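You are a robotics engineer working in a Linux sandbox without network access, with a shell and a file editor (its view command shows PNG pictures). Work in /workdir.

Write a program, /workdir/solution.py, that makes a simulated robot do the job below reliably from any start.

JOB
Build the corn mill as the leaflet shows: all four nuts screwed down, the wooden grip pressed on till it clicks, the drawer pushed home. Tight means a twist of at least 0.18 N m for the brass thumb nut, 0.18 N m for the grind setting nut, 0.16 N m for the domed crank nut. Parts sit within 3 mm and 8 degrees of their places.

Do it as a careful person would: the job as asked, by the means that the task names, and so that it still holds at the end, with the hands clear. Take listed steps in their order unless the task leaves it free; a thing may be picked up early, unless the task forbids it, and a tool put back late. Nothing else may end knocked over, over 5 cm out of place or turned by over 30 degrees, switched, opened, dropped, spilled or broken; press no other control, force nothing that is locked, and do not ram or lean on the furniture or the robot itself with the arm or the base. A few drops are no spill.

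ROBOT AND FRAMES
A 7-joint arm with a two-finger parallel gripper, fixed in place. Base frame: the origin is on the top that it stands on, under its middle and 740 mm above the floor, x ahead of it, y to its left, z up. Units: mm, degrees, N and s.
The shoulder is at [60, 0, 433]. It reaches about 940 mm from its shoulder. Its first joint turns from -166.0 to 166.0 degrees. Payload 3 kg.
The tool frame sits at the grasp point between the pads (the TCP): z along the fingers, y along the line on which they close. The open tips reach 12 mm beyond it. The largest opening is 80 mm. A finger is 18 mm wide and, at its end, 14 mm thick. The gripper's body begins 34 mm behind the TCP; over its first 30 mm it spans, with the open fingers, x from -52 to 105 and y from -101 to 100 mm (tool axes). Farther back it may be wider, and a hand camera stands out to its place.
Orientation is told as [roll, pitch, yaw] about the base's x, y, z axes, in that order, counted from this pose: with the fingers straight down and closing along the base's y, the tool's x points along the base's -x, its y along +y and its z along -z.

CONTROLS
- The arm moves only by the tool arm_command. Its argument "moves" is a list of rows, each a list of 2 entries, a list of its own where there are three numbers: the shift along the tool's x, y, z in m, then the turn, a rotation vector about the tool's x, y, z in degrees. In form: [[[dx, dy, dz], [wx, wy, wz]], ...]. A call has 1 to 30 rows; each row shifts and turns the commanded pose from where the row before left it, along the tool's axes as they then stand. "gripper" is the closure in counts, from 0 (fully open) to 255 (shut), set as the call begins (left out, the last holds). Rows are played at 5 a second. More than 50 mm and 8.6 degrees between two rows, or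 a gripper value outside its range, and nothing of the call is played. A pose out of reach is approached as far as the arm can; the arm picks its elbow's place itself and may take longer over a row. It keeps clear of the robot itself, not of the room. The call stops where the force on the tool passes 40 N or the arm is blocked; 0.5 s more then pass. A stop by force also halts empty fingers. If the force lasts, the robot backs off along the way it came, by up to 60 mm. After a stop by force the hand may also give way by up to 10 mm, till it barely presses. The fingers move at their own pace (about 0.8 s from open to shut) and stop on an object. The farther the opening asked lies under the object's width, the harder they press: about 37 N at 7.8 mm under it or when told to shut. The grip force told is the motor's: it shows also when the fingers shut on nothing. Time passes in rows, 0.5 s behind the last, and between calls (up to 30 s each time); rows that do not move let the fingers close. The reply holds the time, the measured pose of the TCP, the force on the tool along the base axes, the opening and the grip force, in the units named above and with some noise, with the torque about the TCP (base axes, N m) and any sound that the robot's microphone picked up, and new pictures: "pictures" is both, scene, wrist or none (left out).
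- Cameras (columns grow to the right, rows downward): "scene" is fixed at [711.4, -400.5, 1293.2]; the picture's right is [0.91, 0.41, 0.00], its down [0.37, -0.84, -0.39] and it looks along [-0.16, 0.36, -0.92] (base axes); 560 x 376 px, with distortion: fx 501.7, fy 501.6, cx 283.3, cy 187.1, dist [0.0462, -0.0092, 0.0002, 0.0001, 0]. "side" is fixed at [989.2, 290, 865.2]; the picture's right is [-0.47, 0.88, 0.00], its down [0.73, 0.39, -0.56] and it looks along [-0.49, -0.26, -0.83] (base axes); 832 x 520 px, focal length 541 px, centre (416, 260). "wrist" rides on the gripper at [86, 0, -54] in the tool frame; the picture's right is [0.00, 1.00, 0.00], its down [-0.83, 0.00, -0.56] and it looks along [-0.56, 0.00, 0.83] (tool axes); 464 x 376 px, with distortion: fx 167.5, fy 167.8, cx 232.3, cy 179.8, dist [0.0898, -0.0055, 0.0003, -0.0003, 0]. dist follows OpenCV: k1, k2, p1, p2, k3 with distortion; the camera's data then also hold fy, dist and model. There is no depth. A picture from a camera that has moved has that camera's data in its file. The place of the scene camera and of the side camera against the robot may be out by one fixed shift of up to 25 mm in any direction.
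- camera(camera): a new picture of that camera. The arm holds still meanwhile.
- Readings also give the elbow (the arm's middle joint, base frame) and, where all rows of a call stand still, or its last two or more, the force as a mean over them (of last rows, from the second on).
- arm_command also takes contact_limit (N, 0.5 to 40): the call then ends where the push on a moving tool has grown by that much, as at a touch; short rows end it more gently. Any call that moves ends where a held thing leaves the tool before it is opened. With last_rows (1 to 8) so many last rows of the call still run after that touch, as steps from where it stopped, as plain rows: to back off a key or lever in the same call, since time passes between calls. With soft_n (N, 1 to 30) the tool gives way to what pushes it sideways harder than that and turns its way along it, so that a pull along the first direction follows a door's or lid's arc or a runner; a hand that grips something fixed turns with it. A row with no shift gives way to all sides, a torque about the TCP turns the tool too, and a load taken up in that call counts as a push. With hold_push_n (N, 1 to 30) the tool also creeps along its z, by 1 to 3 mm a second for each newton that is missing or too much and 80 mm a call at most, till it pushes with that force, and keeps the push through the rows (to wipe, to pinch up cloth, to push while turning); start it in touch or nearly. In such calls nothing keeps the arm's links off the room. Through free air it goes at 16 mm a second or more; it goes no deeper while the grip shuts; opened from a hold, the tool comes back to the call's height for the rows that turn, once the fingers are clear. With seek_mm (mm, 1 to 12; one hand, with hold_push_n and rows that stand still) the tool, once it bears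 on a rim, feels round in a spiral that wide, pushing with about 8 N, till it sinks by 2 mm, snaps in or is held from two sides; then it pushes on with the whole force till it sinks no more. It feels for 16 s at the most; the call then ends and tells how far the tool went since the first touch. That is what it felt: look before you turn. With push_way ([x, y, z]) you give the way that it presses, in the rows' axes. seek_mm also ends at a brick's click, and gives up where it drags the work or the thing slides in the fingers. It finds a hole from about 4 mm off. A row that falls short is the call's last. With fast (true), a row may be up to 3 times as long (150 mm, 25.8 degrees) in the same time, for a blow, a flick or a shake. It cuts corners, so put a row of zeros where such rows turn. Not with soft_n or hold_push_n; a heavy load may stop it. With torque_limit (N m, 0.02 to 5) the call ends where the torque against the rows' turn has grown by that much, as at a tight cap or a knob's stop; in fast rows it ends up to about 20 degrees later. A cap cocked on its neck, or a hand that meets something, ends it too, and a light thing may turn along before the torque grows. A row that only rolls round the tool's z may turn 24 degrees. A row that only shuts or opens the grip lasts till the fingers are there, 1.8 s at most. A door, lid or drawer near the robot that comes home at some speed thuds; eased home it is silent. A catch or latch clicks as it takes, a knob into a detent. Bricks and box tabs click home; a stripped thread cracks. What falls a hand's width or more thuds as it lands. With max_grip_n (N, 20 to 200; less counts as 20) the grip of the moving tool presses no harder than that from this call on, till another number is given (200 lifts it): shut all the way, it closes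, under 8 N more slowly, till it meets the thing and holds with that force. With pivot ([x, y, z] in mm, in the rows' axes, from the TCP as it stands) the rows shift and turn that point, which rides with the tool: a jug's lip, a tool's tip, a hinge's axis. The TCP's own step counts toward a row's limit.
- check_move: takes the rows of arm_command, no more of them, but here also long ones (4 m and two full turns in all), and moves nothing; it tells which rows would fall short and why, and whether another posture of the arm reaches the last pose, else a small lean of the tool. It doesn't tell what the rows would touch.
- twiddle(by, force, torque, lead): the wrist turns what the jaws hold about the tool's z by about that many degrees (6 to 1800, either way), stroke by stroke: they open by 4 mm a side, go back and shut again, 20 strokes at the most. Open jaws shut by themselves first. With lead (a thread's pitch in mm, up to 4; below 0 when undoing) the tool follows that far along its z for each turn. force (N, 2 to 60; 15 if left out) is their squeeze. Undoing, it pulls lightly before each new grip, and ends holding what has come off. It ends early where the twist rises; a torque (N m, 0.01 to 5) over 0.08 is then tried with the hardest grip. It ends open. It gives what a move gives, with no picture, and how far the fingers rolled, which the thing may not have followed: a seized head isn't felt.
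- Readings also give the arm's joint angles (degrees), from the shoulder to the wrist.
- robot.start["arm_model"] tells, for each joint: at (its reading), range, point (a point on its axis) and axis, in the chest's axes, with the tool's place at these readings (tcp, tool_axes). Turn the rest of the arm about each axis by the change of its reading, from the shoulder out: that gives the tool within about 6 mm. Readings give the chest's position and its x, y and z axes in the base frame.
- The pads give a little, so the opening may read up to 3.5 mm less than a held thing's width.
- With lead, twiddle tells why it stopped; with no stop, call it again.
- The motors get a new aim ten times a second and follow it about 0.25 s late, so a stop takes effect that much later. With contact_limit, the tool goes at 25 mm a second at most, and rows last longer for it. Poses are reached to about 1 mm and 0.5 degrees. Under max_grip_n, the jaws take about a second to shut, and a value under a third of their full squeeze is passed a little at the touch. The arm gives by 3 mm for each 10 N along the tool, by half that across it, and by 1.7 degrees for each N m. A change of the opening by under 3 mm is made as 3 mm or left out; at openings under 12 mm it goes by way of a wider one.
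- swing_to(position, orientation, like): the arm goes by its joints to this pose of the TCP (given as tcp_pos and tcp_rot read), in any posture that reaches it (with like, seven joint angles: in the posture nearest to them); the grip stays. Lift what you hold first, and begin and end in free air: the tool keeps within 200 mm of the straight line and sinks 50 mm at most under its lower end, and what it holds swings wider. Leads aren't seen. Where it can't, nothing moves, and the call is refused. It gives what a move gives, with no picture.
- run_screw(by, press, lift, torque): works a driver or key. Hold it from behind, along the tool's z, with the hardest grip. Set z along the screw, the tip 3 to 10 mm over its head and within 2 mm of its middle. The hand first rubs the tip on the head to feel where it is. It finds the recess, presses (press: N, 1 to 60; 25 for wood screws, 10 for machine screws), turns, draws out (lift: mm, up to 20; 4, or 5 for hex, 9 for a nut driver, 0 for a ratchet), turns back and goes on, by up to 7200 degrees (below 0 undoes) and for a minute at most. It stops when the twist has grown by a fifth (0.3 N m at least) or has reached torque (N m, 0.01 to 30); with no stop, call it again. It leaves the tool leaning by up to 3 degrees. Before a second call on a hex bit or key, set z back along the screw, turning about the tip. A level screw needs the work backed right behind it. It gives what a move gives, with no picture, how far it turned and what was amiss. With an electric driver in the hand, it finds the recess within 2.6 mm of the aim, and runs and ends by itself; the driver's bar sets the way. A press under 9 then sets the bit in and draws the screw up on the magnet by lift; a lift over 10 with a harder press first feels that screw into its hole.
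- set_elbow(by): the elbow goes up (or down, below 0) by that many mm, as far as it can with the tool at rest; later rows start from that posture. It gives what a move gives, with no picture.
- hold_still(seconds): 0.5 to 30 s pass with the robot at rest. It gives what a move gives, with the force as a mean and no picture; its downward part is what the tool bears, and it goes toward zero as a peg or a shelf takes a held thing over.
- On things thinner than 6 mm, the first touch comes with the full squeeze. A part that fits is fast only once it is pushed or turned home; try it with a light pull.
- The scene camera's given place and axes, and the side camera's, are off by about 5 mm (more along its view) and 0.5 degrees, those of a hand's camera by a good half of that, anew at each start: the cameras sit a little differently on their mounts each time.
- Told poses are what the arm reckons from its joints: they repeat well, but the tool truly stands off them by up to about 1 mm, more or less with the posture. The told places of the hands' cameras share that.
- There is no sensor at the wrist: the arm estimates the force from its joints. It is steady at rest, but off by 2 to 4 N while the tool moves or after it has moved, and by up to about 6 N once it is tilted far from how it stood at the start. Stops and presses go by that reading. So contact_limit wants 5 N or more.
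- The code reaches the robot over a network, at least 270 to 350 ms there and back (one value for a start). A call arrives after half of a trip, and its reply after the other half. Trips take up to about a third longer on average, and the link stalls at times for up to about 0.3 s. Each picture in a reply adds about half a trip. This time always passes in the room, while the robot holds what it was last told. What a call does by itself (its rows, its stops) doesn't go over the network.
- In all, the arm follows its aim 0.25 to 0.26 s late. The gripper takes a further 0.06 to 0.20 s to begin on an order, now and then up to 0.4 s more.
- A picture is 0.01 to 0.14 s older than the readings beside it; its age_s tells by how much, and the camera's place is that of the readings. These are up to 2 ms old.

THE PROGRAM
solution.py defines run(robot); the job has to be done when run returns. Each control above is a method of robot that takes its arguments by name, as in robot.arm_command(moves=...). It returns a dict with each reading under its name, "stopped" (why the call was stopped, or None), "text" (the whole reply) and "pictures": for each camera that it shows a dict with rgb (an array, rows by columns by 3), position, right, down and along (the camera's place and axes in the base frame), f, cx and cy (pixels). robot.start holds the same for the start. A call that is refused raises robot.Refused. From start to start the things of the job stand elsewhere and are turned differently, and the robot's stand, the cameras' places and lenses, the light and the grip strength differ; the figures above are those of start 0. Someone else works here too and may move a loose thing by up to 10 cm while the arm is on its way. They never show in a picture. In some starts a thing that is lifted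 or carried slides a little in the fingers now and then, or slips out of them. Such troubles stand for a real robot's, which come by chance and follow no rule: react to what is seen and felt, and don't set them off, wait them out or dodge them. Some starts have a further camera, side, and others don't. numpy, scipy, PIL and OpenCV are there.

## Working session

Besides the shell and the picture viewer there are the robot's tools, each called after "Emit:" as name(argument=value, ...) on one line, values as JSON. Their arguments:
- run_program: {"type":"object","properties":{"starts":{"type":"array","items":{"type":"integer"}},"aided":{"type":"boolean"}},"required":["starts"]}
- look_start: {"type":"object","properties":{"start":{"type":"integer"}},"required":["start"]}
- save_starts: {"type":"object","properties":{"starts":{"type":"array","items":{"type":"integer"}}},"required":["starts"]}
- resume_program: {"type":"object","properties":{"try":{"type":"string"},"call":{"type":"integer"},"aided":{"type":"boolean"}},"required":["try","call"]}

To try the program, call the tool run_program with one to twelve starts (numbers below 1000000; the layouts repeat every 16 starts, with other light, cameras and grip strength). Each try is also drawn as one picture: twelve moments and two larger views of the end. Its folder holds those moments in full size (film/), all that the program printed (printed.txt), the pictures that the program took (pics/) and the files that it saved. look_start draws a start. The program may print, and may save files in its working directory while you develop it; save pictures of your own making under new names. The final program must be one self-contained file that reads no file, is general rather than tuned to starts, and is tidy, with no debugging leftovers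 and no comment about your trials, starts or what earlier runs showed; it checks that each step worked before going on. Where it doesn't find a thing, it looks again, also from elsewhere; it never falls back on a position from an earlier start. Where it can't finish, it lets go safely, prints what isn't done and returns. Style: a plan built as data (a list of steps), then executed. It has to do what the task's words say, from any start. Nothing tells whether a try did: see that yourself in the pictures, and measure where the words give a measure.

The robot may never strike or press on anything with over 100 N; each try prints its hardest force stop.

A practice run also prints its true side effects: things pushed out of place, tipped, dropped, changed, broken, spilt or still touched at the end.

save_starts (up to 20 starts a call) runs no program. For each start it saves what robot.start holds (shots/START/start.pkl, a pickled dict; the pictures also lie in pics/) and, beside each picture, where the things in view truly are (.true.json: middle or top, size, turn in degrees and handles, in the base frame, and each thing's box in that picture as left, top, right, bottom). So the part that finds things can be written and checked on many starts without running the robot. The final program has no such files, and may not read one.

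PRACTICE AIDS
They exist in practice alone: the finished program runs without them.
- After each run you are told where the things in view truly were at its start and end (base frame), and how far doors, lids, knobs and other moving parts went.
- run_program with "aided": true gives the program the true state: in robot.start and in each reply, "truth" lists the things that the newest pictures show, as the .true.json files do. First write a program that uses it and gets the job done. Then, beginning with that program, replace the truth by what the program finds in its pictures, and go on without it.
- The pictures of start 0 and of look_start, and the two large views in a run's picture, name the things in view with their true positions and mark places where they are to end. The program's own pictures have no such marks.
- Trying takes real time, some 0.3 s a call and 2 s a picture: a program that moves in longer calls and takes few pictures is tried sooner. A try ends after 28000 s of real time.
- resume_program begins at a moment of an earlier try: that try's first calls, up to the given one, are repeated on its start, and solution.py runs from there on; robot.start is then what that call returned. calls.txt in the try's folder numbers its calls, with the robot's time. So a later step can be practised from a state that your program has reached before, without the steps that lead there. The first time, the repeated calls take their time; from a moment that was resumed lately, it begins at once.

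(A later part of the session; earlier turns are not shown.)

```bash
cd /workdir && cat src/h_job.py src/i_steps.py
```

```text
# ---------------------------------------------------------------- handling parts

STAND_OFF = 70.0


class Job:
    """The robot at its work: takes parts, brings them to the mill and lets them go."""

    def __init__(self, robot):
        self.arm = Arm(robot)
        self.bench = Bench(self.arm)
        self.part = self.hold = self.held = self.way_back = None

    def on_mill(self, place):
        return self.bench.mill.place @ place

    def placings(self, step, held, opening, points, falls):
        """The ways to set a held part on its seat, the easiest first, as (cost, seat, fall)."""
        options = []
        for turn in np.arange(0, 360, step.kind.period or 30):
            seat = step.seat @ pose(yaw=turn)
            tool = self.on_mill(seat) @ inverse(held)
            key = (tool.round(1) + 0.0).tobytes()
            if key not in falls:
                falls[key] = way_out(tool, opening, points, UP)
            if falls[key] <= step.fall:
                options.append((strain(tool) + step.fall_cost * falls[key], seat, falls[key]))
        return sorted(options, key=lambda option: option[0])

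    def choose_hold(self, part, step):
        """The easiest hold with room for the hand, both where the part lies and where it goes."""
        round_part = self.bench.cloud(part.place, part)
        round_seat = self.bench.cloud(self.on_mill(step.seat), part)
        options, falls = [], {}
        for hold in HOLDS[part.kind]:
            grasp = hold.grasp(part.place)
            if can_enter(grasp, hold.opening, round_part):
                placings = self.placings(step, inverse(hold.tool), hold.opening, round_seat, falls)
                if placings:
                    options.append((strain(grasp) + placings[0][0], hold))
        for cost, hold in sorted(options, key=lambda option: option[0]):
            grasp = hold.grasp(part.place)
            if self.arm.reaches(route(self.arm.aim, backed(grasp, STAND_OFF)) + [backed(grasp, -4), raised(grasp, 18)]):
                note("hold", len(options), round(cost), to_polar(grasp).round(), hold.cant)
                return hold
        raise Trouble(f"the hand cannot get at the {part.kind.name}")

    def pick_up(self, step):
        arm, bench, part = self.arm, self.bench, self.bench.loose(step.kind)
        hold, views = self.choose_hold(part, step), []
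        for go, way in ((arm.travel, STAND_OFF), (arm.go, 32)):
            go(backed(hold.grasp(part.place), way), gripper=0 if way == STAND_OFF else closure(hold.opening))
            views.append(bench.look())
            bench.sight(part, views)
        if not arm.line(hold.grasp(part.place), 4, rest=1, contact_limit=8):
            raise Trouble(f"the fingers met something on the way to the {part.kind.name}")
        arm.jaws(0)
        if abs(arm.opening - hold.width) > 3:
            arm.jaws(hold.opening)
            bench.lose(part, part.place)
            raise Trouble(f"the jaws did not get hold of the {part.kind.name}")
        self.part, self.hold = part, hold
        self.held = inverse(arm.tool @ pose(roll=-hold.cant)) @ part.place
        self.held[1, 3] = inverse(hold.tool)[1, 3]
        note("held", arm.opening, change(inverse(hold.tool), self.held))
        probe(self, "closed")
        lifted = raised(arm.aim, 18)
        self.way_back = [arm.aim, lifted, backed(lifted, STAND_OFF - 18)]
        arm.move(line_path(arm.aim, lifted, 5) + line_path(lifted, self.way_back[-1], 15))

    def is_holding(self):
        return self.part is not None and self.arm.opening > 0.5 * self.hold.width

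    def sight_held(self):
        """Measures the mill, and how the part sits in the fingers."""
        part = self.part
        part.place = self.arm.tool @ self.held
        view = self.bench.look()
        self.bench.sight_mill(view)
        place, support, _ = fit([view], part.kind.shape, part.place, (2, 2, 2, 3, 3, 2 if part.kind.period else 0))
        note("in hand", round(support, 2), change(part.place, place), versus(part), versus(Part(part.kind, place)))
        if part.kind.period >= 180 and support > 0.3:
            self.held = inverse(self.arm.tool) @ place

    def bring(self, step):
        """Carries the held part to where it starts onto its seat; returns that seat and how far it will fall."""
        arm = self.arm
        points = self.bench.cloud(self.on_mill(step.seat), self.part)
        for cost, seat, fall in self.placings(step, inverse(self.hold.tool), self.hold.opening, points, {}):
            start, end = (self.tool_for(pose(*shift) @ seat) for shift in (step.start, (0, 0, fall)))
            if arm.reaches(route(arm.aim, start) + [end]):
                note("bring", round(cost), round(fall, 1), to_polar(end).round())
                arm.travel(start)
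                self.way_back.append(start)
                self.sight_held()
                return seat, fall
        raise Trouble(f"the arm cannot bring the {step.kind.name} to its place")

    def tool_for(self, place):
        """The tool's pose that puts the held part at a place in the mill's frame."""
        return self.on_mill(place) @ inverse(self.held)

    def held_place(self):
        """Where the held part is, in the mill's frame."""
        return inverse(self.bench.mill.place) @ self.arm.tool @ self.held

    def lower(self, height):
        """Slides the held part down over its pin, feeling for the way where it bears; tells whether it got down."""
        arm = self.arm
        for attempt in range(7):
            if attempt % 2:
                arm.follow([arm.aim] * 3, hold_push_n=7, seek_mm=3, push_way=(-UP @ arm.aim[:3, :3]).tolist())
            else:
                arm.line(raised(arm.aim, height - self.held_place()[2, 3]), 2, contact_limit=6)
            note("seek" if attempt % 2 else "lower", show(self.held_place()), versus(Part(self.part.kind, arm.tool @ self.held)))
            if self.held_place()[2, 3] < height + 2 or not self.is_holding():
                return True
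        return False

    def let_go(self, place):
        part, self.part = self.part, None
        part.place = place
        self.arm.jaws(self.hold.opening)
        self.arm.go(backed(self.arm.aim, 50))
        return part

    def put_back(self):
        """Takes the held part off the mill, and sets it down where it was taken from."""
        arm, (grasp, lifted, stand_off, *starts) = self.arm, self.way_back
        for start in starts:
            way = start[:3, 3] - arm.aim[:3, 3]
            level = pose(*way[:2], 0) @ arm.aim
            arm.follow(line_path(arm.aim, level, 5) + line_path(level, start, 5), contact_limit=20)
        arm.travel(stand_off)
        arm.go(lifted)
        arm.line(grasp, 2, contact_limit=6)
        self.let_go(arm.tool @ pose(roll=-self.hold.cant) @ self.held)

    def recover(self):
        """Frees the hand after trouble, and brings it up clear of everything."""
        arm = self.arm
        arm.follow([arm.aim] * 3)
        if self.is_holding():
            self.put_back()
        elif self.part is not None:
            self.bench.lose(self.part, arm.tool)
            self.part = None
        elif arm.tool[2, 3] < CROSSING_HEIGHT - 40:
            arm.line(backed(arm.aim, 50), 5, contact_limit=15)
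        arm.go(above(arm.aim))

    def inspect(self, part, seat, axis):
        """Looks at a part on the mill from aslant; returns how far along the axis it stands off its seat."""
        arm, bench, place = self.arm, self.bench, self.on_mill(seat)
        yaw = bearing(arm.aim[:3, 3]) + to_polar(arm.aim)[3]
        arm.travel(hand([*place[:2, 3], 245], yaw) @ pose(x=70), gripper=0)
        view = bench.look()
        bench.sight_mill(view)
        slack = np.r_[0.5 + 2 * np.abs(axis @ seat[:3, :3]), 1, 1, 1 if part.kind.period else 0]
        fits = [fit([view], part.kind.shape, self.on_mill(pose(*axis * way) @ seat), slack, (3, 2, 1.5, 1.5),
                    bench.others(part)) for way in (0, 5, 10, 15)]
        place, support, _ = max(zip(fits, (0.1, 0, 0, 0)), key=lambda pair: pair[0][1] + pair[1])[0]
        off = ((inverse(bench.mill.place) @ place)[:3, 3] - seat[:3, 3]) @ axis
        note("seat", part.kind.name, round(off, 1), [round(f[1], 2) for f in fits], change(self.on_mill(seat), place), versus(Part(part.kind, self.on_mill(seat))))
        return off, support

    def fitted_at(self, step):
        parts = [part for part in self.bench.parts if part.kind is step.kind and part.fitted]
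        return min(parts, key=lambda part: np.linalg.norm(part.place[:3, 3] - self.on_mill(step.seat)[:3, 3]))


# ---------------------------------------------------------------- the steps

FRONT = np.array([0.0, -1.0, 0.0])


def survey(job, step):
    job.bench.survey()


def put_on(job, step):
    job.pick_up(step)
    seat, fall = job.bring(step)
    job.arm.go(job.tool_for(pose(*step.start) @ seat))
    if not job.lower(seat[2, 3] + fall):
        raise Trouble(f"the {step.kind.name} does not go down")
    seat = seat @ pose(pitch=step.sag)
    part = job.let_go(job.on_mill(seat))
    part.fitted = True
    job.inspect(part, seat, UP)


def slide_in(job, step):
    """Sets the drawer's back end down on the mill's foot, and slides it in till the foot carries it."""
    arm = job.arm

    def tool_for(y, z, dip=0.0):
        return job.tool_for(pose(0, y, z, roll=-dip))

    job.pick_up(step)
    job.bring(step)
    arm.go(tool_for(-192, 22))
    job.sight_held()
    arm.move(line_path(arm.aim, tool_for(-190, 14.5, 1.7), 3))
    way = line_path(arm.aim, tool_for(-160, 14.5, 1.5), 2) + line_path(tool_for(-160, 14.5, 1.5), tool_for(-115, 13), 3)
    arm.follow(way, contact_limit=10)
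    note("slid", show(job.held_place()))
    if job.held_place()[1, 3] < -126:
        raise Trouble("the drawer does not go in")
    job.let_go(job.on_mill(pose(0, job.held_place()[1, 3], step.seat[2, 3]))).fitted = True


def push_home(job, step):
    """Pushes on the drawer's front, with a finger on each side of its knob."""
    arm, part = job.arm, job.fitted_at(step)

    def tool_at(y, z=54):
        return job.on_mill(hand((0, y, z), 90, -10))

    arm.travel(tool_at(-160, 110), gripper=closure(40))
    arm.go(tool_at(-160))
    arm.line(tool_at(-78), 3, contact_limit=9)
    note("pushed", untwist(inverse(job.bench.mill.place) @ arm.tool).round(1))
    arm.move(line_path(arm.aim, tool_at(-115)) + line_path(tool_at(-115), tool_at(-130, 110)))
    part.place = job.on_mill(step.seat)
    job.inspect(part, step.seat, FRONT)


def widest_swing(job, part, place, opening):
    """The yaw from which the hand can turn a nut farthest without meeting anything, and how far that is."""
    points, best, swing = job.bench.cloud(place, part), (0, 0), -5
    for yaw in bearing(place[:3, 3]) + np.arange(-70, 201, 5):
        swing = swing + 5 if can_enter(hand(place[:3, 3], yaw), opening + 5, points) else -5
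        best = max(best, (swing, yaw))
    return best[::-1]


def screw_down(job, step):
    arm, part = job.arm, job.fitted_at(step)
    opening, middle = HOLDS[step.kind][0].width + 9, raised(step.seat, 15.5)
    yaw, swing = widest_swing(job, part, job.on_mill(middle), opening)
    note("swing", round(yaw - heading(job.bench.mill.place)) % 360, swing)
    arm.travel(backed(hand(job.on_mill(middle)[:3, 3], yaw), 40), gripper=closure(opening))
    job.bench.sight_mill(job.bench.look())
    start = hand(job.on_mill(middle)[:3, 3], yaw)
    if not arm.line(start, 4, contact_limit=8):
        raise Trouble(f"the fingers met something on the way to the {part.kind.name}")
    for count in range(int(7.5 * 360 / swing) + 1):
        if arm.roll(swing, 0, step.lead, torque_limit=0.25):
            arm.roll(-swing, opening, step.lead)
        else:
            arm.jaws(opening)
            arm.move(line_path(arm.aim, start))
            if count * swing > 4.5 * 360:
                break
    note("tight after", count * swing / 360)
    ladder(job, step, start, opening)
    arm.go(backed(arm.aim, 50))
    part.place = job.on_mill(step.seat)
    job.inspect(part, step.seat, UP)


def straighten(job, step):
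    """Brings the crank to the middle of its play, by pinching its end."""
    arm = job.arm
    pinch = job.on_mill(hand(apply(step.seat, (CRANK_LENGTH, 0, 14)), 270))
    arm.travel(backed(pinch, 45), gripper=closure(50))
    job.bench.sight_mill(job.bench.look())
    arm.line(job.on_mill(hand(apply(step.seat, (CRANK_LENGTH, 0, 14)), 270)), 4, contact_limit=8)
    arm.follow([arm.aim] * 4, gripper=255)
    arm.jaws(50)
    arm.go(backed(arm.aim, 45))
    job.fitted_at(step).place = job.on_mill(step.seat)
    job.inspect(job.fitted_at(step), step.seat, UP)


def press_on(job, step):
    arm, part = job.arm, job.fitted_at(step)
    top = job.on_mill(hand(apply(step.seat, (0, 0, 38.5 + 12)), 270))
    arm.travel(backed(top, 25), gripper=255)
    arm.line(backed(top, -14), 1, contact_limit=30)
    note("pressed", change(top, arm.tool))
    arm.go(backed(arm.aim, 40))
    part.place = job.on_mill(step.seat)
    job.inspect(part, step.seat, UP)


@dataclass(frozen=True, eq=False)
class Step:
    name: str
    action: Callable
    kind: Kind = None
    seat: np.ndarray = None  # where the part is to be after the step, in the mill's frame
    start: tuple = None  # from where it is brought there, counted from the seat
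    fall: float = 0.0  # how far it may slide down by itself where the hand cannot follow
    fall_cost: float = 0.1
    sag: float = 0.0  # how far it tips by its own weight once it is let go
    lead: float = 1.0


PLAN = [
    Step("find the mill and its parts", survey),
    Step("slide the drawer in", slide_in, DRAWER, pose(0, -115, 12), (0, -100, 50)),
    Step("push the drawer home", push_home, DRAWER, pose(0, -65.3, 12)),
    Step("put the spring on the spindle", put_on, SPRING, pose(z=80), (0, 0, 120), fall=75),
    Step("put the ring burr in its socket", put_on, RING, pose(z=80), (0, 0, 120), fall=60, fall_cost=2.0),
    Step("put the cone burr on the spindle", put_on, CONE, pose(z=96), (0, 0, 104), fall=20),
    Step("put the hopper on its studs", put_on, HOPPER, pose(z=104), (0, 0, 96), fall=17),
    Step("set the first thumb nut on its stud", put_on, THUMB_NUT, pose(STUD_X, 0, 115), (0, 0, 45)),
    Step("screw the first thumb nut down", screw_down, THUMB_NUT, pose(STUD_X, 0, 109)),
    Step("set the second thumb nut on its stud", put_on, THUMB_NUT, pose(-STUD_X, 0, 115), (0, 0, 45)),
    Step("screw the second thumb nut down", screw_down, THUMB_NUT, pose(-STUD_X, 0, 109)),
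    Step("set the grind nut on the spindle", put_on, GRIND_NUT, pose(z=158), (0, 0, 42)),
    Step("screw the grind nut down", screw_down, GRIND_NUT, pose(z=149.3), lead=1.5),
    Step("put the crank on the square", put_on, CRANK, pose(z=168, yaw=90), (0, 0, 33), sag=8),
    Step("set the domed nut on the spindle", put_on, DOMED_NUT, pose(z=184), (0, 0, 16)),
    Step("screw the domed nut down", screw_down, DOMED_NUT, pose(z=178)),
    Step("straighten the crank", straighten, CRANK, pose(z=168, yaw=90)),
    Step("set the grip on the crank's pin", put_on, GRIP, pose(0, CRANK_LENGTH, 180), (0, 0, 24)),
    Step("press the grip on", press_on, GRIP, pose(0, CRANK_LENGTH, 177.5)),
]
ATTEMPTS = 4


def carry_out(job, step):
    """Does a step, beginning it anew after trouble; tells whether it got done."""
    for _ in range(ATTEMPTS):
        try:
            step.action(job, step)
            return True
        except (Trouble, job.arm.robot.Refused) as trouble:
            print(f"{step.name}: {trouble}")
        job.recover()
    return False


def run(robot):
    job = Job(robot)
    for number, step in enumerate(PLAN):
        begin(job, step)
        if not carry_out(job, step):
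            print("Not done:", "; ".join(step.name for step in PLAN[number:]))
            break
    job.arm.go(above(raised(job.arm.aim, 50)))
```

```bash
cd /workdir && cat src/d_fit.py src/d_gfind.py src/f_bench.py
```

```text
# ---------------------------------------------------------------- fitting outlines to pictures

def fit(views, shape, place, slack, reaches=(4, 3, 2, 2, 1.5, 1.5), others=(), mount=None):
    """Pulls the shape's outline onto the pictures' edges.

    slack gives, for the shape's three shifts and three turns, how far each may be off (0 holds it).
    With a mount, the hand camera's seat is fitted too. Returns the place, the share of the outline
    that lies on edges, and the mount."""
    slack = np.r_[slack, np.zeros(6) if mount is None else (4, 4, 4, 0.6, 0.6, 0.6)]
    free = np.flatnonzero(slack)
    nudges = [twist(np.eye(6)[index % 6] * 1e-3) for index in free]
    start, moved, support = (place, mount), np.zeros(12), 0.0
    for reach in reaches:
        slopes, offsets, clarity = [], [], []
        for view in views:
            if mount is not None:
                view.correct(mount)
            _, points, pixels, normals = view.outline(shape, place, others)
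            if len(points) < 8:
                continue
            seen = inverse(view.camera) @ place
            shifted = [seen @ nudge if index < 6 else inverse(nudge) @ seen for index, nudge in zip(free, nudges)]
            slopes.append(np.array([((view.pixels(apply(matrix, points)) - pixels) * normals).sum(axis=1) * 1e3
                                    for matrix in shifted]).T)
            offset, clear = view.find_edges(pixels, normals, reach)
            offsets.append(offset)
            clarity.append(clear)
        if not slopes:
            return place, 0.0, mount
        slopes, offsets, clarity = np.vstack(slopes), np.hstack(offsets), np.hstack(clarity)
        step, stiffness = np.zeros(len(free)), 1.0 / slack[free] ** 2
        for _ in range(5):
            weight = clarity / (1 + ((offsets - slopes @ step) / (0.35 * reach)) ** 2) ** 2
            step = np.linalg.solve(slopes.T @ (slopes * weight[:, None]) + np.diag(stiffness),
                                   slopes.T @ (weight * offsets) - stiffness * moved[free])
        moved[free] += step
        place = start[0] @ twist(moved[:6])
        mount = None if mount is None else start[1] @ twist(moved[6:])
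        support = float(np.mean(clarity * (np.abs(offsets - slopes @ step) < 0.8)))
    return place, support, mount


# ---------------------------------------------------------------- searching pictures for a part

def likeness(kind, tint):
    return 1 / (1 + (((tint - kind.tint) / kind.tint_spread) ** 2).sum(axis=-1) / 6) ** 2


def colour_match(views, kind, place):
    tints = []
    for view in views:
        pixels = view.project(apply(place, kind.probes))[None]
        seen = view.inside(pixels) & (view.sample(pixels, view.clear) > 0.9)
        if seen.mean() > 0.5:
            tints.append(np.median(view.sample(pixels, view.tint)[seen], axis=0))
    return float(likeness(kind, np.median(tints, axis=0))) if tints else 0.0


def upright_slack(kind, shift):
    return shift, shift, 0, 0, 0, 4 if kind.period else 0


class Search:
    """Looks for upright parts in a square of the table, in all the given views at once."""

    def __init__(self, views, middle, half, cell=2.0, others=()):
        self.views, self.cell, self.others, self.layers = [view.mask(others) for view in views], cell, others, {}
        self.steps = cell * np.arange(fft.next_fast_len(int(2 * half / cell)))
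        self.corner = np.array(middle[:2], float) - self.steps[-1] / 2
        x, y = np.meshgrid(*(2 * [np.linspace(-1, 1, len(self.steps))]))
        self.odds = np.clip(3.7 - 3 * np.hypot(x, y), 0, 1)

    def cell_of(self, points):
        return tuple(np.clip(np.round((points[..., :2] - self.corner) / self.cell).astype(int), 0, len(self.steps) - 1).T[::-1])

    def rule_out(self, shape, place):
        """Leaves the room that a known thing takes up out of the search."""
        taken = np.zeros(self.odds.shape, np.uint8)
        taken[self.cell_of(apply(place, shape.cloud))] = 1
        self.odds[cv2.dilate(taken, np.ones((2 * int(7 / self.cell) + 1,) * 2, np.uint8)) > 0] = 0

    def layer(self, height):
        """The views laid onto a level plane: the edges' doubled angles (as a spectrum), and the tints."""
        if height not in self.layers:
            x, y = np.meshgrid(self.corner[0] + self.steps, self.corner[1] + self.steps)
            grid = np.dstack([x, y, 0 * x + height])
            edges, tints, weights = 0j * x, 0 * grid, 0 * x + 1e-9
            for view in self.views:
                local = apply(inverse(view.camera), grid)
                pixels = view.pixels(local)
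                fineness = np.minimum(view.focal[0] / np.maximum(local[..., 2], 1), 1.0)
                steepness = np.clip((view.camera[2, 3] - height) / np.linalg.norm(local, axis=2), 0, 1)
                seen = view.inside(pixels) & (local[..., 2] > 30) & (view.sample(pixels, view.clear) > 0.9)
                weight = seen * (fineness * steepness) ** 2
                flat = view.sample(pixels, np.log(view.image + 25))
                slope = cv2.Sobel(flat, -1, 1, 0) + 1j * cv2.Sobel(flat, -1, 0, 1)
                edges += weight * (slope ** 2).sum(axis=2) / ((np.abs(slope) ** 2).sum(axis=2) + 0.36)
                tints += weight[..., None] * view.sample(pixels, view.tint)
                weights += weight
            self.layers[height] = fft.fft2(np.complex64(edges / (weights + 0.03))), tints / weights[..., None]
        return self.layers[height]

    def pattern(self, places, values):
        image = np.zeros((len(self.steps),) * 2, np.complex64)
        cells = places / self.cell
        np.add.at(image, (np.round(cells.imag).astype(int), np.round(cells.real).astype(int)), values)
        return np.conj(fft.fft2(image))

    def guesses(self, kind, floor, count):
        """The places where the part's outline from above and its colour match best."""
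        eye = np.array([0.0, 0.0, 2000.0])
        points, tangents = kind.shape.edges(eye)
        keep = (np.abs(tangents[:, 2]) < 0.5) & ~kind.shape.hides(points, eye)
        places, normals = points[keep, :2] @ (1, 1j), tangents[keep, :2] @ (1j, -1)
        levels = 8 * np.round((points[keep, 2] + floor) / 8)
        probes = np.array(kind.probes, float)
        colours = fft.fft2(np.float32(likeness(kind, self.layer(8 * np.round((probes[:, 2].mean() + floor) / 8))[1])))
        yaws = np.arange(0, kind.period or 1, np.degrees(2.5 * self.cell / np.abs(places).max()))
        scores = []
        for turn in np.exp(1j * np.radians(yaws)):
            spectrum = colours * self.pattern(probes[:, :2] @ (1, 1j) * turn, 0.4 / len(probes))
            for level in np.unique(levels):
                mine = levels == level
                spectrum += self.layer(level)[0] * self.pattern(places[mine] * turn,
                                                                (normals[mine] * turn) ** 2 / len(places))
            scores.append(cv2.GaussianBlur(fft.ifft2(spectrum).real, (0, 0), 0.7) * self.odds)
        scores, apart = np.array(scores), int(12 / self.cell)
        for _ in range(count):
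            index, row, column = np.unravel_index(scores.argmax(), scores.shape)
            yield pose(*self.corner + self.steps[[column, row]], floor, yaws[index])
            alike = np.abs(wrap(yaws - yaws[index], kind.period or 360)) < 40
            scores[alike, max(row - apart, 0):row + apart + 1, max(column - apart, 0):column + apart + 1] = -1

    def find(self, kind, floor=None, count=12):
        """(merit, place) pairs, the best first."""
        found = []
        for place in self.guesses(kind, kind.rests[0] if floor is None else floor, count):
            seeing = [view for view in self.views if colour_match([view], kind, place) > 0]
            views = sorted(seeing, key=lambda view: np.linalg.norm(view.camera[:3, 3] - place[:3, 3]))[:4]
            if views:
                scale = max(1.0, views[0].focal[0] / np.linalg.norm(views[0].camera[:3, 3] - place[:3, 3]))
                place, support, _ = fit(views, kind.shape, place, upright_slack(kind, 6),
                                        np.array([4, 3, 2, 1.5]) * scale, self.others)
                merit = support * (0.3 + 0.7 * colour_match(views, kind, place))
                found.append((merit * self.odds[self.cell_of(place[:3, 3])], place))
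        return sorted(found, key=lambda pair: -pair[0])


# ---------------------------------------------------------------- what is known of the table

KIT = (HOPPER, DRAWER, CRANK, CONE, RING, GRIND_NUT, GRIP, THUMB_NUT, THUMB_NUT, SPRING, DOMED_NUT)


@dataclass(eq=False)
class Part:
    kind: Kind
    place: np.ndarray
    fitted: bool = False


def overlap(a, b):
    """Whether the two parts would take up the same room."""
    return any(one.kind.shape.way_out(apply(inverse(one.place) @ other.place, other.kind.probes), UP, 2.0) > 0
               for one, other in ((a, b), (b, a)))


def share_out(kinds, found):
    """Gives each of the kinds a spot of its own from the (merit, part) pairs, with the most merit in all."""
    spots, table = [], {}
    for merit, part in sorted(found, key=lambda pair: -pair[0]):
        spot = next((spot for spot in spots if overlap(spot, part)), part)
        if spot is part:
            spots.append(part)
        table.setdefault((part.kind, spot), (merit, part))
    merits = np.reshape([table.get((kind, spot), [0])[0] for kind in kinds for spot in spots], (len(kinds), len(spots)))
    pairs = [(kinds[row], spots[column]) for row, column in zip(*linear_sum_assignment(merits, maximize=True))]
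    return [table[pair] for pair in pairs if pair in table]


class Bench:
    """The mill, the leaflet and the parts, as the cameras have shown them."""

    def __init__(self, arm):
        self.arm, self.mount = arm, np.eye(4)
        self.mill, self.parts, self.mistaken, self.traces, self.sweeps = None, [], [], {}, 0

    def others(self, *but):
        return [(part.kind.shape, part.place) for part in self.parts if part not in but]

    def look(self):
        picture = self.arm.robot.camera(camera="wrist")["pictures"]["wrist"]
        return View(picture, self.arm.tool, self.arm.opening).correct(self.mount)

    def look_from(self, tool):
        self.arm.move(arc_path(self.arm.aim, tool), gripper=0)
        return self.look()

    def find_mill(self):
        """Picks the mill out of the fixed cameras' pictures, and makes sure of it from above."""
        pictures = self.arm.robot.start["pictures"]
        guesses = [guess for name in ("scene", "side") if name in pictures
                   for guess in Search([View(pictures[name])], (350, -150), 750, 5.0).find(BODY, count=6)]
        for _, guess in sorted(guesses, key=lambda pair: -pair[0])[:6]:
            self.arm.travel(above(hand([*guess[:2, 3], 320], bearing(guess[:2, 3]))), gripper=0)
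            found = Search([self.look()], guess[:2, 3], 250, 3.0).find(BODY, count=4)
            note("mill", [round(merit, 2) for merit, _ in found])
            if found and found[0][0] > 0.22:
                return found[0][1]
        raise Trouble("the mill's body is not to be seen")

    def survey(self):
        """Finds the mill, tunes the hand camera on it from four sides, and finds the rest."""
        guess = self.find_mill()
        outward = heading(guess) + 180 * (abs(wrap(heading(guess) - bearing(guess[:2, 3]))) > 90)
        views = [self.look_from(hand([*guess[:2, 3], 225], outward + turn)) for turn in (-90, 0, 85, 165)]
        fits = [fit(views, BODY.shape, guess @ pose(yaw=turn), (5, 5, 0, 0, 0, 3),
                    (8, 8, 6, 6, 4, 4, 3, 2, 2, 1.5, 1.5), mount=np.eye(4)) for turn in (0, 180)]
        place, support, self.mount = max(fits, key=lambda result: result[1])
        note("calibration", show(place), [round(result[1], 2) for result in fits], untwist(self.mount).round(2))
        if support < 0.3:
            raise Trouble("the mill's body does not look as it should")
        self.mill = Part(BODY, place, fitted=True)
        self.parts = [self.mill]
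        views = [view.correct(self.mount) for view in views]
        self.find_leaflet(views)
        self.take_stock(views + self.side_views())

    def side_views(self):
        """Pictures of the table on both sides of the mill, from other places each time."""
        x, turn = ((150, 0), (120, -40), (170, 20))[self.sweeps % 3]
        self.sweeps += 1
        sides = sorted(apply(self.mill.place, [[(x, -10, 230), (x, -110, 230)], [(-x, -110, 230), (-x, -10, 230)]]),
                       key=lambda points: np.linalg.norm(points[0, :2]))
        return [self.look_from(hand(point, bearing(point) + spin + turn))
                for points, spin in zip(sides, (180, 0)) for point in points]

    def find_leaflet(self, views):
        for merit, place in Search(views, self.mill.place[:2, 3], 480, 5.0, self.others()).find(LEAFLET, count=8):
            if (inverse(place) @ self.mill.place)[1, 3] > 0:
                place = place @ pose(yaw=180)
            note("leaflet", round(merit, 2), show(inverse(self.mill.place) @ place))
            if merit > 0.3:
                self.parts.append(Part(LEAFLET, place))
                return

    def take_stock(self, views):
        """Looks in the views for the parts of the kit that are not accounted for."""
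        missing = list(KIT)
        for part in self.parts:
            if part.kind in missing:
                missing.remove(part.kind)
        search = Search(views, self.mill.place[:2, 3], 500, 2.0, self.others())
        for least in (0.45, 0.36):
            for shape, place in self.others():
                search.rule_out(shape, place)
            found = [(merit, Part(kind, place)) for kind in dict.fromkeys(missing)
                     for merit, place in search.find(kind, count=4 if kind.period else 12)]
            for merit, part in share_out(missing, [pair for pair in found if self.is_new(pair[1])]):
                if merit > least:
                    note("found", part.kind.name, round(merit, 2), versus(part))
                    missing.remove(part.kind)
                    self.parts.append(part)

    def is_new(self, part):
        return not any(overlap(part, other) for other in self.parts + [p for p in self.mistaken if p.kind is part.kind])

    def lose(self, part, near):
        """Forgets where a part is, but not where to look for it first."""
        self.parts.remove(part)
        self.traces[part.kind] = near[:3, 3]

    def views_round(self, point):
        return [self.look_from(above(hand([*point[:2], 0], bearing(point) + spin))) for spin in (0, 85, 170)]

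    def loose(self, kind):
        """A part of that kind that is not fitted yet, the one nearest to the mill."""
        for _ in range(4):
            parts = [part for part in self.parts if part.kind is kind and not part.fitted]
            if parts:
                return min(parts, key=lambda part: np.linalg.norm(part.place[:2, 3] - self.mill.place[:2, 3]))
            self.arm.go(above(self.arm.aim))
            self.take_stock(self.views_round(self.traces.pop(kind)) if kind in self.traces else self.side_views())
        raise Trouble(f"the {kind.name} is not to be seen")

    def sight(self, part, views):
        """Measures a loose part from close by; one that is not where it was is forgotten."""
        others, kind = self.others(part), part.kind
        views = [view.mask(others) for view in views]
        starts = [part.place @ pose(*shift) for shift in ((0, 0), *regular(4, 4.0))]
        fits = [fit(views, kind.shape, start, upright_slack(kind, 4), (4, 3, 2, 1.5, 1.5), others) for start in starts]
        place, support, _ = max(fits, key=lambda result: result[1])
        note("sight", kind.name, round(support, 2), round(colour_match(views, kind, place), 2), change(part.place, place), versus(Part(kind, place)))
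        if support < 0.35:
            self.lose(part, part.place)
            raise Trouble(f"the {kind.name} is no longer where it was")
        part.place = place

    def sight_mill(self, view):
        """Follows the mill, with all that is on it, to where the view shows it."""
        place, support, _ = fit([view], BODY.shape, self.mill.place, (2, 2, 0, 0, 0, 1), others=self.others(self.mill))
        note("sight mill", round(support, 2), change(self.mill.place, place), versus(Part(BODY, place)))
        if support > 0.25:
            shift = place @ inverse(self.mill.place)
            for part in self.parts:
                if part.fitted:
                    part.place = shift @ part.place

    def cloud(self, near, *but):
        """Points on the things round a place."""
        points = np.vstack([apply(place, shape.cloud) for shape, place in self.others(*but)])
        return points[np.linalg.norm(points[:, :2] - near[:2, 3], axis=1) < 300]
```

```bash
cd /workdir && cat dev/dbg.py dev/mk.py dev/g.sh dev/s.py dev/off.py dev/lv.py; ls runs | tail -30; ls runs/017_start0
```

```text
# ---- dev only
import pickle as _pk, builtins as _bi, time as _time, traceback as _tb, base64 as _b64
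_LOG=[]; _SPY=[None]; _JOB=[]
def note(*a):
    _LOG.append(' '.join(str(x.tolist() if isinstance(x,np.ndarray) else x) for x in a).replace(', ',','))
def print(*a): note('PRINT',*a); _bi.print(*a)
class Spy:
    def __init__(s,robot):
        s.r=robot; s.start=robot.start; s.Refused=robot.Refused; s.log=[]; s.n=0; s.tag=''; s.truth=[]; s.last=robot.start; s.see(robot.start); s.states={}; s.log.append(('start',robot.start))
    def see(s,rep):
        for t in rep.get('truth') or []:
            old=[o for o in s.truth if o['name']==t['name']]
            if 'thumb' in t['name']:
                old=sorted(old,key=lambda o:np.linalg.norm(np.subtract(o['centre'],t['centre'])))
                old=old[:1] if old and np.linalg.norm(np.subtract(old[0]['centre'],t['centre']))<12 else []
            s.truth=[o for o in s.truth if not any(o is x for x in old)]+[dict(t,n=s.n)]
    def __getattr__(s,name):
        def f(**k):
            try: rep=getattr(s.r,name)(**k)
            except s.Refused as e: s.n+=1; note(f'#{s.n} {name} REFUSED',str(e)[:200]); s.log.append((s.tag,{})); raise
            s.n+=1; s.see(rep)
            opts=' '.join(f'{a}={np.round(b,2).tolist() if isinstance(b,list) else b}' for a,b in k.items() if a!='moves')
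            if 'tcp_pos' in rep:
                s.last=rep
                note(f"#{s.n} {name[:3]}{len(k.get('moves',[]))} {opts} t{rep['time_s']:.0f} p{rep['tcp_pos']} r{rep['tcp_rot']} F{rep['wrist_force']} M{rep['moment'][2]} w{rep['gripper_width']} g{rep['grasp_force']} j7 {rep['joint angles'][6]:.0f} ez{rep['elbow'][2]:.0f}"+_near(rep))
            else: note(f"#{s.n} {name} {opts}")
            known=('time_s','tcp_pos','tcp_rot','wrist_force','moment','gripper_width','grasp_force','joint','elbow','chest','stops so','taken','mean force')
            for l in rep['text'].split('\n'):
                if l and not l.startswith(known): note('     >',l[:200])
            s.log.append((s.tag,rep)); return rep
        return f
    def save(s): _pk.dump(s.log,open('log.pkl','wb')); _pk.dump(s.states,open('states.pkl','wb')); open('log.txt','w').write('\n'.join(_LOG)+'\n')
def show(T): return f"{T[:3,3].round(1).tolist()} yaw {heading(T):.1f} lean {lean(T):.1f}"
def change(A,B): return untwist(inverse(A)@B).round(1).tolist()
TRUE={'body':('corn mill body',(0,5)),'drawer':('meal drawer',(0,-44.5)),'spring':('burr spring',(0,0)),'ring burr':('ring burr',(0,0)),'cone burr':('cone burr',(0,0)),'hopper':('mill hopper',(0,0)),'thumb nut':('brass thumb nut',(0,0)),'grind nut':('grind setting nut',(0,0)),'crank':('mill crank',(-51.3,0)),'domed nut':('domed crank nut',(0,0)),'wooden grip':('wooden crank grip',(0,0))}
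def versus(part):
    s=_SPY[0]; n,off=TRUE[part.kind.name]
    T=[(pose(*t['centre'][:2],t['foot_top_z'][0],t['yaw'])@pose(*off),t) for t in (s.truth if s else []) if t['name']==n]
    if not T: return 'at '+show(part.place)
    P,t=min(T,key=lambda p:np.linalg.norm(p[0][:3,3]-part.place[:3,3])); d=P[:3,3]-part.place[:3,3]
    return f"TRUE{'' if t['n']==s.n else '(old)'}{d.round(1).tolist()}" + (f" y{wrap(heading(P)-heading(part.place),part.kind.period):.0f}" if part.kind.period else '') + (f" tilt{t['tilt']}" if t['tilt'] else '')
def probe(job,what):
    if what=='closed' or what%4==3:
        job.bench.look()
        if what!='closed': note('turning',what,[(t['name'][:5],t['foot_top_z'],t['yaw']) for t in _SPY[0].truth if 'nut' in t['name'] and t['foot_top_z'][0]>90])
def _state(job):
    b=job.bench; return dict(mount=b.mount,parts=[(p.kind.name,p.place,p.fitted) for p in b.parts])
def begin(job,step):
    _JOB[:]=[job]; s=_SPY[0]; s.tag=step.name; i=_FULL.index(step); s.states[i]=(s.n,_state(job)); note(f'== {i} {step.name} cpu{_time.process_time():.0f}')
    if job.bench.mill is None and RESUME:
        st=_pk.loads(_b64.b64decode(RESUME)); b=job.bench; b.mount=np.array(st['mount']); K={k.name:k for k in (*KIT,BODY,LEAFLET)}
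        b.parts=[Part(K[n],np.array(p),f) for n,p,f in st['parts']]; b.mill=b.parts[0]
_run=run; _FULL=list(PLAN); RESUME=None; STEPS=None
def run(robot):
    s=_SPY[0]=Spy(robot); _pick_steps(robot)
    if STEPS is not None: PLAN[:]=[_FULL[i] for i in STEPS]
    try: _run(s); s.states[99]=(s.n,_state(_JOB[0]))
    except Exception as e:
        note(_tb.format_exc()); _bi.print('!',s.tag,repr(e)[:150])
        try: s.camera(camera='wrist')
        except Exception: pass
    finally: s.save()
BY_START={}
def _pick_steps(robot):
    global STEPS
    for k,v in BY_START.items():
        if np.allclose(k,robot.start['tcp_pos'],atol=1.0): STEPS=v

def _near(rep):
    T=[t for t in rep.get('truth') or [] if t['name'] in [v[0] for v in TRUE.values()] and t['name']!='corn mill body']
    if not T or not any(k in _SPY[0].tag for k in ('screw','straight','press')): return ''
    n=TRUE[{'thumb':'thumb nut','grind':'grind nut','domed':'domed nut','straight':'domed nut','press':'wooden grip'}[[k for k in ('thumb','grind','domed','straight','press') if k in _SPY[0].tag][0]]][0]
    C=[t for t in T if t['name']=='mill crank' and t['centre'][2]>100]; T=[t for t in T if t['name']==n]
    if not T: return ''
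    t=min(T,key=lambda t:np.linalg.norm(np.subtract(t['centre'],rep['tcp_pos'])))
    return f" N z{t['foot_top_z'][0]:.0f} y{t['yaw']:.0f}"+(f" C y{C[0]['yaw']:.0f} t{C[0]['tilt']}" if C else '')
def ladder(job,step,start,opening):
    arm=job.arm; v=int(round(_SPY[0].start['tcp_pos'][0]))%3; note('LADDER',v)
    arm.go(start@pose(yaw=15))
    if v==0:
        for T in (0.24,0.3,0.4,0.5,0.7,1.0):
            arm.call('twiddle',by=20,torque=T); arm.go(start@pose(yaw=15))
    if v==1:
        for k in range(3):
            arm.follow([arm.aim]*4,gripper=255); m0=arm.reply['moment'][2]; M=[]
            for j in range(3):
                arm.follow([arm.aim@pose(yaw=2),arm.aim@pose(yaw=4)]+[arm.aim@pose(yaw=4)]*2); M.append(arm.reply['moment'][2])
            arm.follow([arm.aim]*4,gripper=closure(opening)); note('TWIST',m0,M,arm.reply['moment'][2]); arm.go(start@pose(yaw=15))
    if v==2:
        arm.call('twiddle',by=20,torque=0.26); arm.go(start@pose(yaw=15))
# mk.py [steps=0,1,2] [resume=RUN:STEP] [extra=file] | final
import sys,glob,re,pickle,base64,subprocess
a=dict((x.split('=',1)+[''])[:2] for x in sys.argv[1:])
s=''.join(open(f).read() for f in sorted(glob.glob('/workdir/src/*.py')))
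if 'final' in a:
    s=re.sub(r'(?m)^\s*?(note|probe|begin)\(.*\n','',s) if False else ''.join(l for l in s.splitlines(True) if not re.match(r'\s*(note|probe|begin)\(',l))
else:
    s+=open('/workdir/dev/dbg.py').read()
    if 'steps' in a: s+=f"STEPS={list(eval(a['steps']))}\n"
    if 'resume' in a:
        run,i=a['resume'].split(':'); n,st=pickle.load(open(f'/workdir/runs/{run}/states.pkl','rb'))[int(i)]
        st=dict(mount=st['mount'].tolist(),parts=[(p[0],p[1].tolist(),*p[2:]) for p in st['parts']])
        s+=f"RESUME={base64.b64encode(pickle.dumps(st))!r}\n"; print('resume at call',n,'(+ replayed calls)')
    if 'by' in a: s+="BY_START="+repr({tuple(pickle.load(open(f'/workdir/shots/{k}/start.pkl','rb'))['tcp_pos']):list(v) for k,v in eval(a['by']).items()})+"\n"
    if 'extra' in a: s+=open('/workdir/dev/'+a['extra']).read()
open('/workdir/solution.py','w').write(s); exec(s,{'__name__':'x'} if False else sys.modules['__main__'].__dict__); print(len(s.splitlines()),'lines'); subprocess.run('date')
#!/bin/bash
# g.sh run [from-step]
awk -v s="== ${2:-1} " 'index($0,s)==1{p=1} p' /workdir/runs/$1/log.txt | grep -E '^(==|hold|sight|held|in hand|bring|slid|pushed|lower|seek|seat|swing|turning|tight|pressed|PRINT|[A-Z][a-z]+|     > [^e])' | cut -c1-${3:-170} | uniq -c | sed 's/^ *1 //'
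# s.py run step [n] : compact stroke listing
import sys,re
L=open(f'/workdir/runs/{sys.argv[1]}/log.txt').read().split('\n== '); T=[x for x in L if x.startswith(sys.argv[2]+' ')][0].split('\n')
out=[]
for l in T:
    m=re.match(r'#(\d+) (\w+) (.*?) ?t(\d+) p(\S+) r\[.*?,.*?,(\S+)\] F(\S+) M(\S+) w(\S+) g(\S+) j7 (\S+) ez\S+(.*)',l)
    if m: out.append(f"#{m[1]} {m[2]} {m[3].replace('gripper=','g').replace('torque_limit','tl')} t{m[4]} y{m[6]} F{m[7]} M{m[8]} w{m[9]} g{m[10]} j{m[11]}{m[12]}")
    elif l.startswith('     >') and out: out[-1]+=' |'+l[7:60]
    elif not l.startswith(('landed','#')): out.append(l[:110])
a,b=map(int,(sys.argv[3] if len(sys.argv)>3 else '0:999').split(':')); print('\n'.join(out[a:b]))
import sys,glob,time,json,pickle; sys.path.insert(0,'/workdir/dev')
import cv2,numpy as np
exec(''.join(open(f).read() for f in sorted(glob.glob('/workdir/src/*.py')))+open('/workdir/dev/dbg.py').read())
import builtins; print=builtins.print
from util import stack,overlay
def toolpose(rep): r,p,y=rep['tcp_rot']; return hand(rep['tcp_pos'],y,p,r)
def views_of(run):
    L=pickle.load(open(f'/workdir/runs/{run}/log.pkl','rb')); out=[]; last=None
    for i,(t,r) in enumerate(L):
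        if 'tcp_pos' in r: last=r
        if r.get('pictures') and 'wrist' in r['pictures'] and last and t!='start': v=View(r['pictures']['wrist'],toolpose(last),last['gripper_width']); v.tag=t; v.i=i; v.truth=r.get('truth'); out.append(v)
    return out
def states_of(run): return pickle.load(open(f'/workdir/runs/{run}/states.pkl','rb'))
def true_things(s):
    T={}
    for f in glob.glob(f'/workdir/shots/{s}/pics/*.true.json'):
        for t in json.load(open(f))['things']: T[(t['name'],tuple(t['centre']))]=dict(t,n=0)
    return list(T.values())
KINDS={k.name:k for k in (*KIT,BODY,LEAFLET)}
STARTS=[0,1,2,3,5,7,9,10,11,12,14,15]
def flush():
    print('\n'.join(_LOG)); _LOG.clear()
# lv.py run:calls[,calls] ...  [box=x0,y0,x1,y1] [sc=1] [cols=4]  -> t.png ; calls may be 'all' or a tag prefix
exec(open('/workdir/dev/off.py').read())
o=dict(x.split('=') for x in sys.argv[1:] if '=' in x); box=list(map(int,o.get('box','0,0,464,376').split(','))); sc=float(o.get('sc',1)); cols=int(o.get('cols',4)); ims=[]
for a in sys.argv[1:]:
    if '=' in a: continue
    run,sel=a.split(':'); sel=sel.split(','); V=views_of(run)
    for v in V:
        if 'all' in sel or str(v.i) in sel or any(t in v.tag for t in sel if not t.lstrip('-').isdigit()) or any(t.startswith('-') and v is V[int(t)] for t in sel):
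            c=cv2.resize(v.rgb[box[1]:box[3],box[0]:box[2],::-1][::-1,::-1],None,fx=sc,fy=sc,interpolation=cv2.INTER_CUBIC); c=(255*(c/255.)**.75).astype(np.uint8).copy()
            cv2.putText(c,f'{run[4:]} #{v.i}',(4,14),0,.5,(255,255,0),1); ims.append(c)
cv2.imwrite('/workdir/dev/t.png',stack([stack(ims[i:i+cols]) for i in range(0,len(ims),cols)],0))
012_start0
012_start1
012_start12
012_start15
012_start2
012_start5
013_start0
013_start1
013_start15
013_start2
014_start5
014_start7
015_start15
016_start15
016_start4
016_start5
016_start7
016_start9
017_start0
017_start1
017_start10
017_start12
017_start2
017_start21
017_start22
017_start23
017_start24
017_start27
017_start3
017_start4
calls.txt
film
film.png
log.pkl
log.txt
pics
printed.txt
solution.py
states.pkl
```

```bash
cd /workdir && for s in 0 3 10 24 27; do echo "=== $s"; grep -n -B6 -A3 "left the tool" runs/017_start$s/log.txt | grep -v "^.*landed" | cut -c1-210 | head -34; done
```

```text
=== 0
233-#108 arm9  t243 p[762.7,-58.3,127.7] r[0.1,0.2,32.5] F[0.4,-0.2,-2.5] M0.07 w2.9 g36.5 j7 -63 ez515
235-#109 check_move 
236-     > every row is in reach
237-bring 2 14.0 [442.0,-8.0,162.0,52.0,-0.0,0.0]
238-#110 arm14  t245 p[758.8,-58.6,223.4] r[-0.1,0.1,32.5] F[0.4,0.2,0.0] M0.0 w0.0 g27.6 j7 -62 ez567
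239:     > stopped in row 4: the held thing left the tool; the commanded pose is now the measured one
240:PRINT put the hopper on its studs: the arm did not get there (stopped in row 4: the held thing left the tool; the commanded pose is now the measured one)
241-#111 arm3  t247 p[758.9,-58.6,223.5] r[-0.1,0.2,32.5] F[0.3,0.2,0.1] M-0.01 w0.0 g27.7 j7 -62 ez567
242-#112 arm3  t248 p[757.4,-58.7,260.0] r[-0.1,0.2,32.4] F[0.7,-0.5,-1.2] M0.0 w0.0 g28.1 j7 -61 ez586
=== 3
61-#28 check_move 
62-     > every row is in reach
63-bring 5 0.0 [429.0,-64.0,52.0,-74.0,0.0,0.0]
64-#29 arm20  t69 p[323.8,-318.5,110.0] r[0.3,-0.2,-137.8] F[-1.1,-1.9,-1.7] M-0.13 w0.0 g18.8 j7 94 ez690
65-     > heard: thud
66:     > stopped in row 19: the held thing left the tool; the commanded pose is now the measured one
67:PRINT slide the drawer in: the arm did not get there (stopped in row 19: the held thing left the tool; the commanded pose is now the measured one)
68-#30 arm3  t70 p[323.6,-318.4,110.2] r[0.3,-0.2,-137.9] F[-1.0,-1.8,-1.9] M-0.15 w0.0 g19.5 j7 94 ez690
69-#31 arm6  t72 p[323.8,-318.3,259.8] r[0.3,-0.2,-137.9] F[-0.4,-1.0,-1.6] M-0.01 w0.0 g19.5 j7 87 ez755
--
107-sight drawer 0.41 0.6 [0.2,-3.7,0.0,0.0,0.0,0.1] TRUE[-4.9,-3.4,-8.0] y-0
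108-#53 arm9 contact_limit=8 t119 p[379.6,-371.0,47.7] r[0.0,0.3,-140.0] F[0.8,-0.7,-0.2] M0.07 w18.1 g0.1 j7 62 ez617
109-#54 arm1 gripper=255 t121 p[379.5,-371.1,47.6] r[0.0,0.3,-140.0] F[0.6,-1.1,-0.2] M0.09 w4.6 g26.9 j7 62 ez617
110-held 4.6 [0.0,0.7,-0.7,0.3,-0.0,0.2]
111-#55 camera camera=wrist
112-#56 arm9  t123 p[379.5,-370.6,112.7] r[0.1,0.3,-140.0] F[-0.8,0.3,-0.4] M-0.13 w0.0 g20.1 j7 67 ez664
113:     > stopped in row 8: the held thing left the tool; the commanded pose is now the measured one
114:PRINT slide the drawer in: the arm did not get there (stopped in row 8: the held thing left the tool; the commanded pose is now the measured one)
115-#57 arm3  t125 p[379.5,-370.5,112.7] r[0.0,0.3,-140.0] F[-0.7,-0.3,-0.6] M-0.09 w0.0 g20.1 j7 67 ez664
116-#58 arm6  t127 p[379.1,-370.6,260.3] r[0.0,0.3,-139.9] F[0.1,-1.2,-1.8] M0.12 w0.0 g19.7 j7 84 ez737
=== 10
153-#71 check_move 
154-     > every row is in reach
155-bring 53 4.3 [498.0,-66.0,108.0,96.0,-42.0,-4.0]
156-#72 arm21  t161 p[508.7,-463.2,256.5] r[-0.2,41.9,101.3] F[-1.6,2.8,0.7] M0.09 w0.0 g20.5 j7 -102 ez651
157-     > heard: thud
158:     > stopped in row 6: the held thing left the tool; the commanded pose is now the measured one
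159:PRINT put the ring burr in its socket: the arm did not get there (stopped in row 6: the held thing left the tool; the commanded pose is now the measured one)
160-#73 arm3  t163 p[508.7,-463.3,256.3] r[-0.2,41.9,101.3] F[-1.7,2.5,0.6] M0.1 w0.0 g20.3 j7 -102 ez651
161-#74 arm2  t164 p[508.7,-463.2,259.6] r[-0.2,41.9,101.3] F[-2.2,2.3,1.3] M0.1 w0.0 g20.3 j7 -102 ez653
--
357-lower [0.2,-1.4,91.1] yaw -118.9 lean 0.6 TRUE[-1.0,-0.8,-11.1] y-1 tilt180
358-PRINT put the ring burr in its socket: the ring burr does not go down
359-#161 arm3  t388 p[261.8,-454.1,115.7] r[-0.6,41.1,29.5] F[1.1,0.4,-0.1] M0.04 w51.3 g28.3 j7 -47 ez626
360-#162 arm23 contact_limit=20 t393 p[260.8,-455.3,224.5] r[-0.4,41.7,28.5] F[0.2,0.2,-0.9] M0.0 w51.3 g27.5 j7 -51 ez698
361-#163 arm15  t396 p[408.7,-408.2,260.0] r[-0.1,41.8,36.9] F[-0.6,3.0,-0.6] M0.23 w8.8 g0.0 j7 -53 ez694
362-     > heard: thud
363:     > stopped in row 7: the held thing left the tool; the commanded pose is now the measured one
364-Traceback (most recent call last):
365-  File "solution.py",line 1349,in run
366-    try: _run(s); s.states[99]=(s.n,_state(_JOB[0]))
--
379-    ~~~~~~~~~~^^^^^^^^^^^
380-  File "solution.py",line 712,in travel
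381-    self.move(route(self.aim,end),**options)
382-    ~~~~~~~~~^^^^^^^^^^^^^^^^^^^^^^^^^^^^^^^^^
383-  File "solution.py",line 704,in move
384-    raise Trouble(f"the arm did not get there ({self.reply['stopped'] or 'out of reach'})")
385:<run_path>.Trouble: the arm did not get there (stopped in row 7: the held thing left the tool; the commanded pose is now the measured one)
386-
387-#164 camera camera=wrist
=== 24
267-sight thumb nut 0.71 0.69 [-0.1,-0.1,0.0,0.0,0.0,0.0] TRUE[0.8,0.2,0.0]
268-#124 arm9 contact_limit=8 t276 p[326.4,-12.0,24.5] r[-0.2,-0.2,30.2] F[0.4,1.9,-0.2] M0.12 w38.4 g0.0 j7 -111 ez562
269-#125 arm1 gripper=255 t277 p[326.4,-12.0,24.5] r[-0.2,-0.2,30.2] F[0.4,2.1,-0.2] M0.12 w25.1 g43.8 j7 -111 ez562
270-held 25.1 [-0.2,-0.1,-0.5,0.1,0.3,-0.2]
271-#126 camera camera=wrist
272-#127 arm9  t280 p[326.8,-12.4,94.2] r[-0.2,-0.2,30.2] F[0.9,0.8,-0.4] M-0.09 w0.0 g30.2 j7 -105 ez644
273:     > stopped in row 9: the held thing left the tool; the commanded pose is now the measured one
274:PRINT set the first thumb nut on its stud: the arm did not get there (stopped in row 9: the held thing left the tool; the commanded pose is now the measured one)
275-#128 arm3  t282 p[326.8,-12.4,94.1] r[-0.2,-0.2,30.2] F[0.9,0.8,-0.4] M-0.09 w0.0 g30.2 j7 -105 ez644
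276-#129 arm7  t284 p[389.7,-14.9,260.7] r[-0.2,-0.2,30.2] F[0.4,1.7,0.4] M-0.08 w0.0 g30.6 j7 -70 ez697
--
288-sight thumb nut 0.64 0.74 [-0.5,-0.0,0.0,0.0,0.0,0.0] TRUE[1.0,0.6,0.0]
289-#135 arm9 contact_limit=8 t296 p[255.8,-16.4,24.2] r[-0.2,0.0,29.8] F[-0.2,1.1,-0.5] M-0.01 w38.4 g0.1 j7 -119 ez564
290-#136 arm1 gripper=255 t297 p[255.7,-16.5,24.3] r[-0.2,0.0,29.8] F[-0.3,1.6,0.1] M0.0 w25.1 g44.3 j7 -119 ez564
291-held 25.1 [0.2,0.1,-0.3,0.2,0.1,0.2]
292-#137 camera camera=wrist
293-#138 arm9  t300 p[255.8,-17.0,82.7] r[-0.2,0.0,29.8] F[0.7,1.5,-0.7] M-0.08 w0.0 g31.4 j7 -116 ez640
294:     > stopped in row 8: the held thing left the tool; the commanded pose is now the measured one
295:PRINT set the first thumb nut on its stud: the arm did not get there (stopped in row 8: the held thing left the tool; the commanded pose is now the measured one)
296-#139 arm3  t301 p[255.8,-17.1,82.6] r[-0.2,0.0,29.8] F[0.4,1.1,-1.1] M-0.05 w0.0 g31.9 j7 -115 ez640
297-#140 arm9  t304 p[388.7,-28.1,260.4] r[-0.2,0.0,29.8] F[0.2,0.9,-0.4] M-0.1 w0.0 g31.4 j7 -71 ez700
=== 27
252-lower [1.3,-0.8,90.8] yaw 119.8 lean 0.9 TRUE[0.5,0.6,-10.8] y-0
253-PRINT put the ring burr in its socket: the ring burr does not go down
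254-#111 arm3  t276 p[595.3,-132.2,114.8] r[-0.4,40.9,87.2] F[0.7,0.0,-1.3] M0.21 w51.6 g28.3 j7 -58 ez599
255-#112 arm23 contact_limit=20 t282 p[595.8,-132.5,223.7] r[0.2,41.7,87.7] F[0.0,-0.3,-4.6] M0.2 w51.6 g27.8 j7 -62 ez671
256-#113 arm20  t286 p[749.2,38.7,150.2] r[0.7,42.3,150.2] F[-0.1,0.6,1.3] M0.21 w41.6 g0.2 j7 -80 ez564
257-     > heard: thud
258:     > stopped in row 18: the held thing left the tool; the commanded pose is now the measured one
259-Traceback (most recent call last):
260-  File "solution.py",line 1349,in run
261-    try: _run(s); s.states[99]=(s.n,_state(_JOB[0]))
--
274-    ~~~~~~~~~~^^^^^^^^^^^
275-  File "solution.py",line 712,in travel
276-    self.move(route(self.aim,end),**options)
277-    ~~~~~~~~~^^^^^^^^^^^^^^^^^^^^^^^^^^^^^^^^^
278-  File "solution.py",line 704,in move
279-    raise Trouble(f"the arm did not get there ({self.reply['stopped'] or 'out of reach'})")
280:<run_path>.Trouble: the arm did not get there (stopped in row 18: the held thing left the tool; the commanded pose is now the measured one)
281-
282-#114 camera camera=wrist
```

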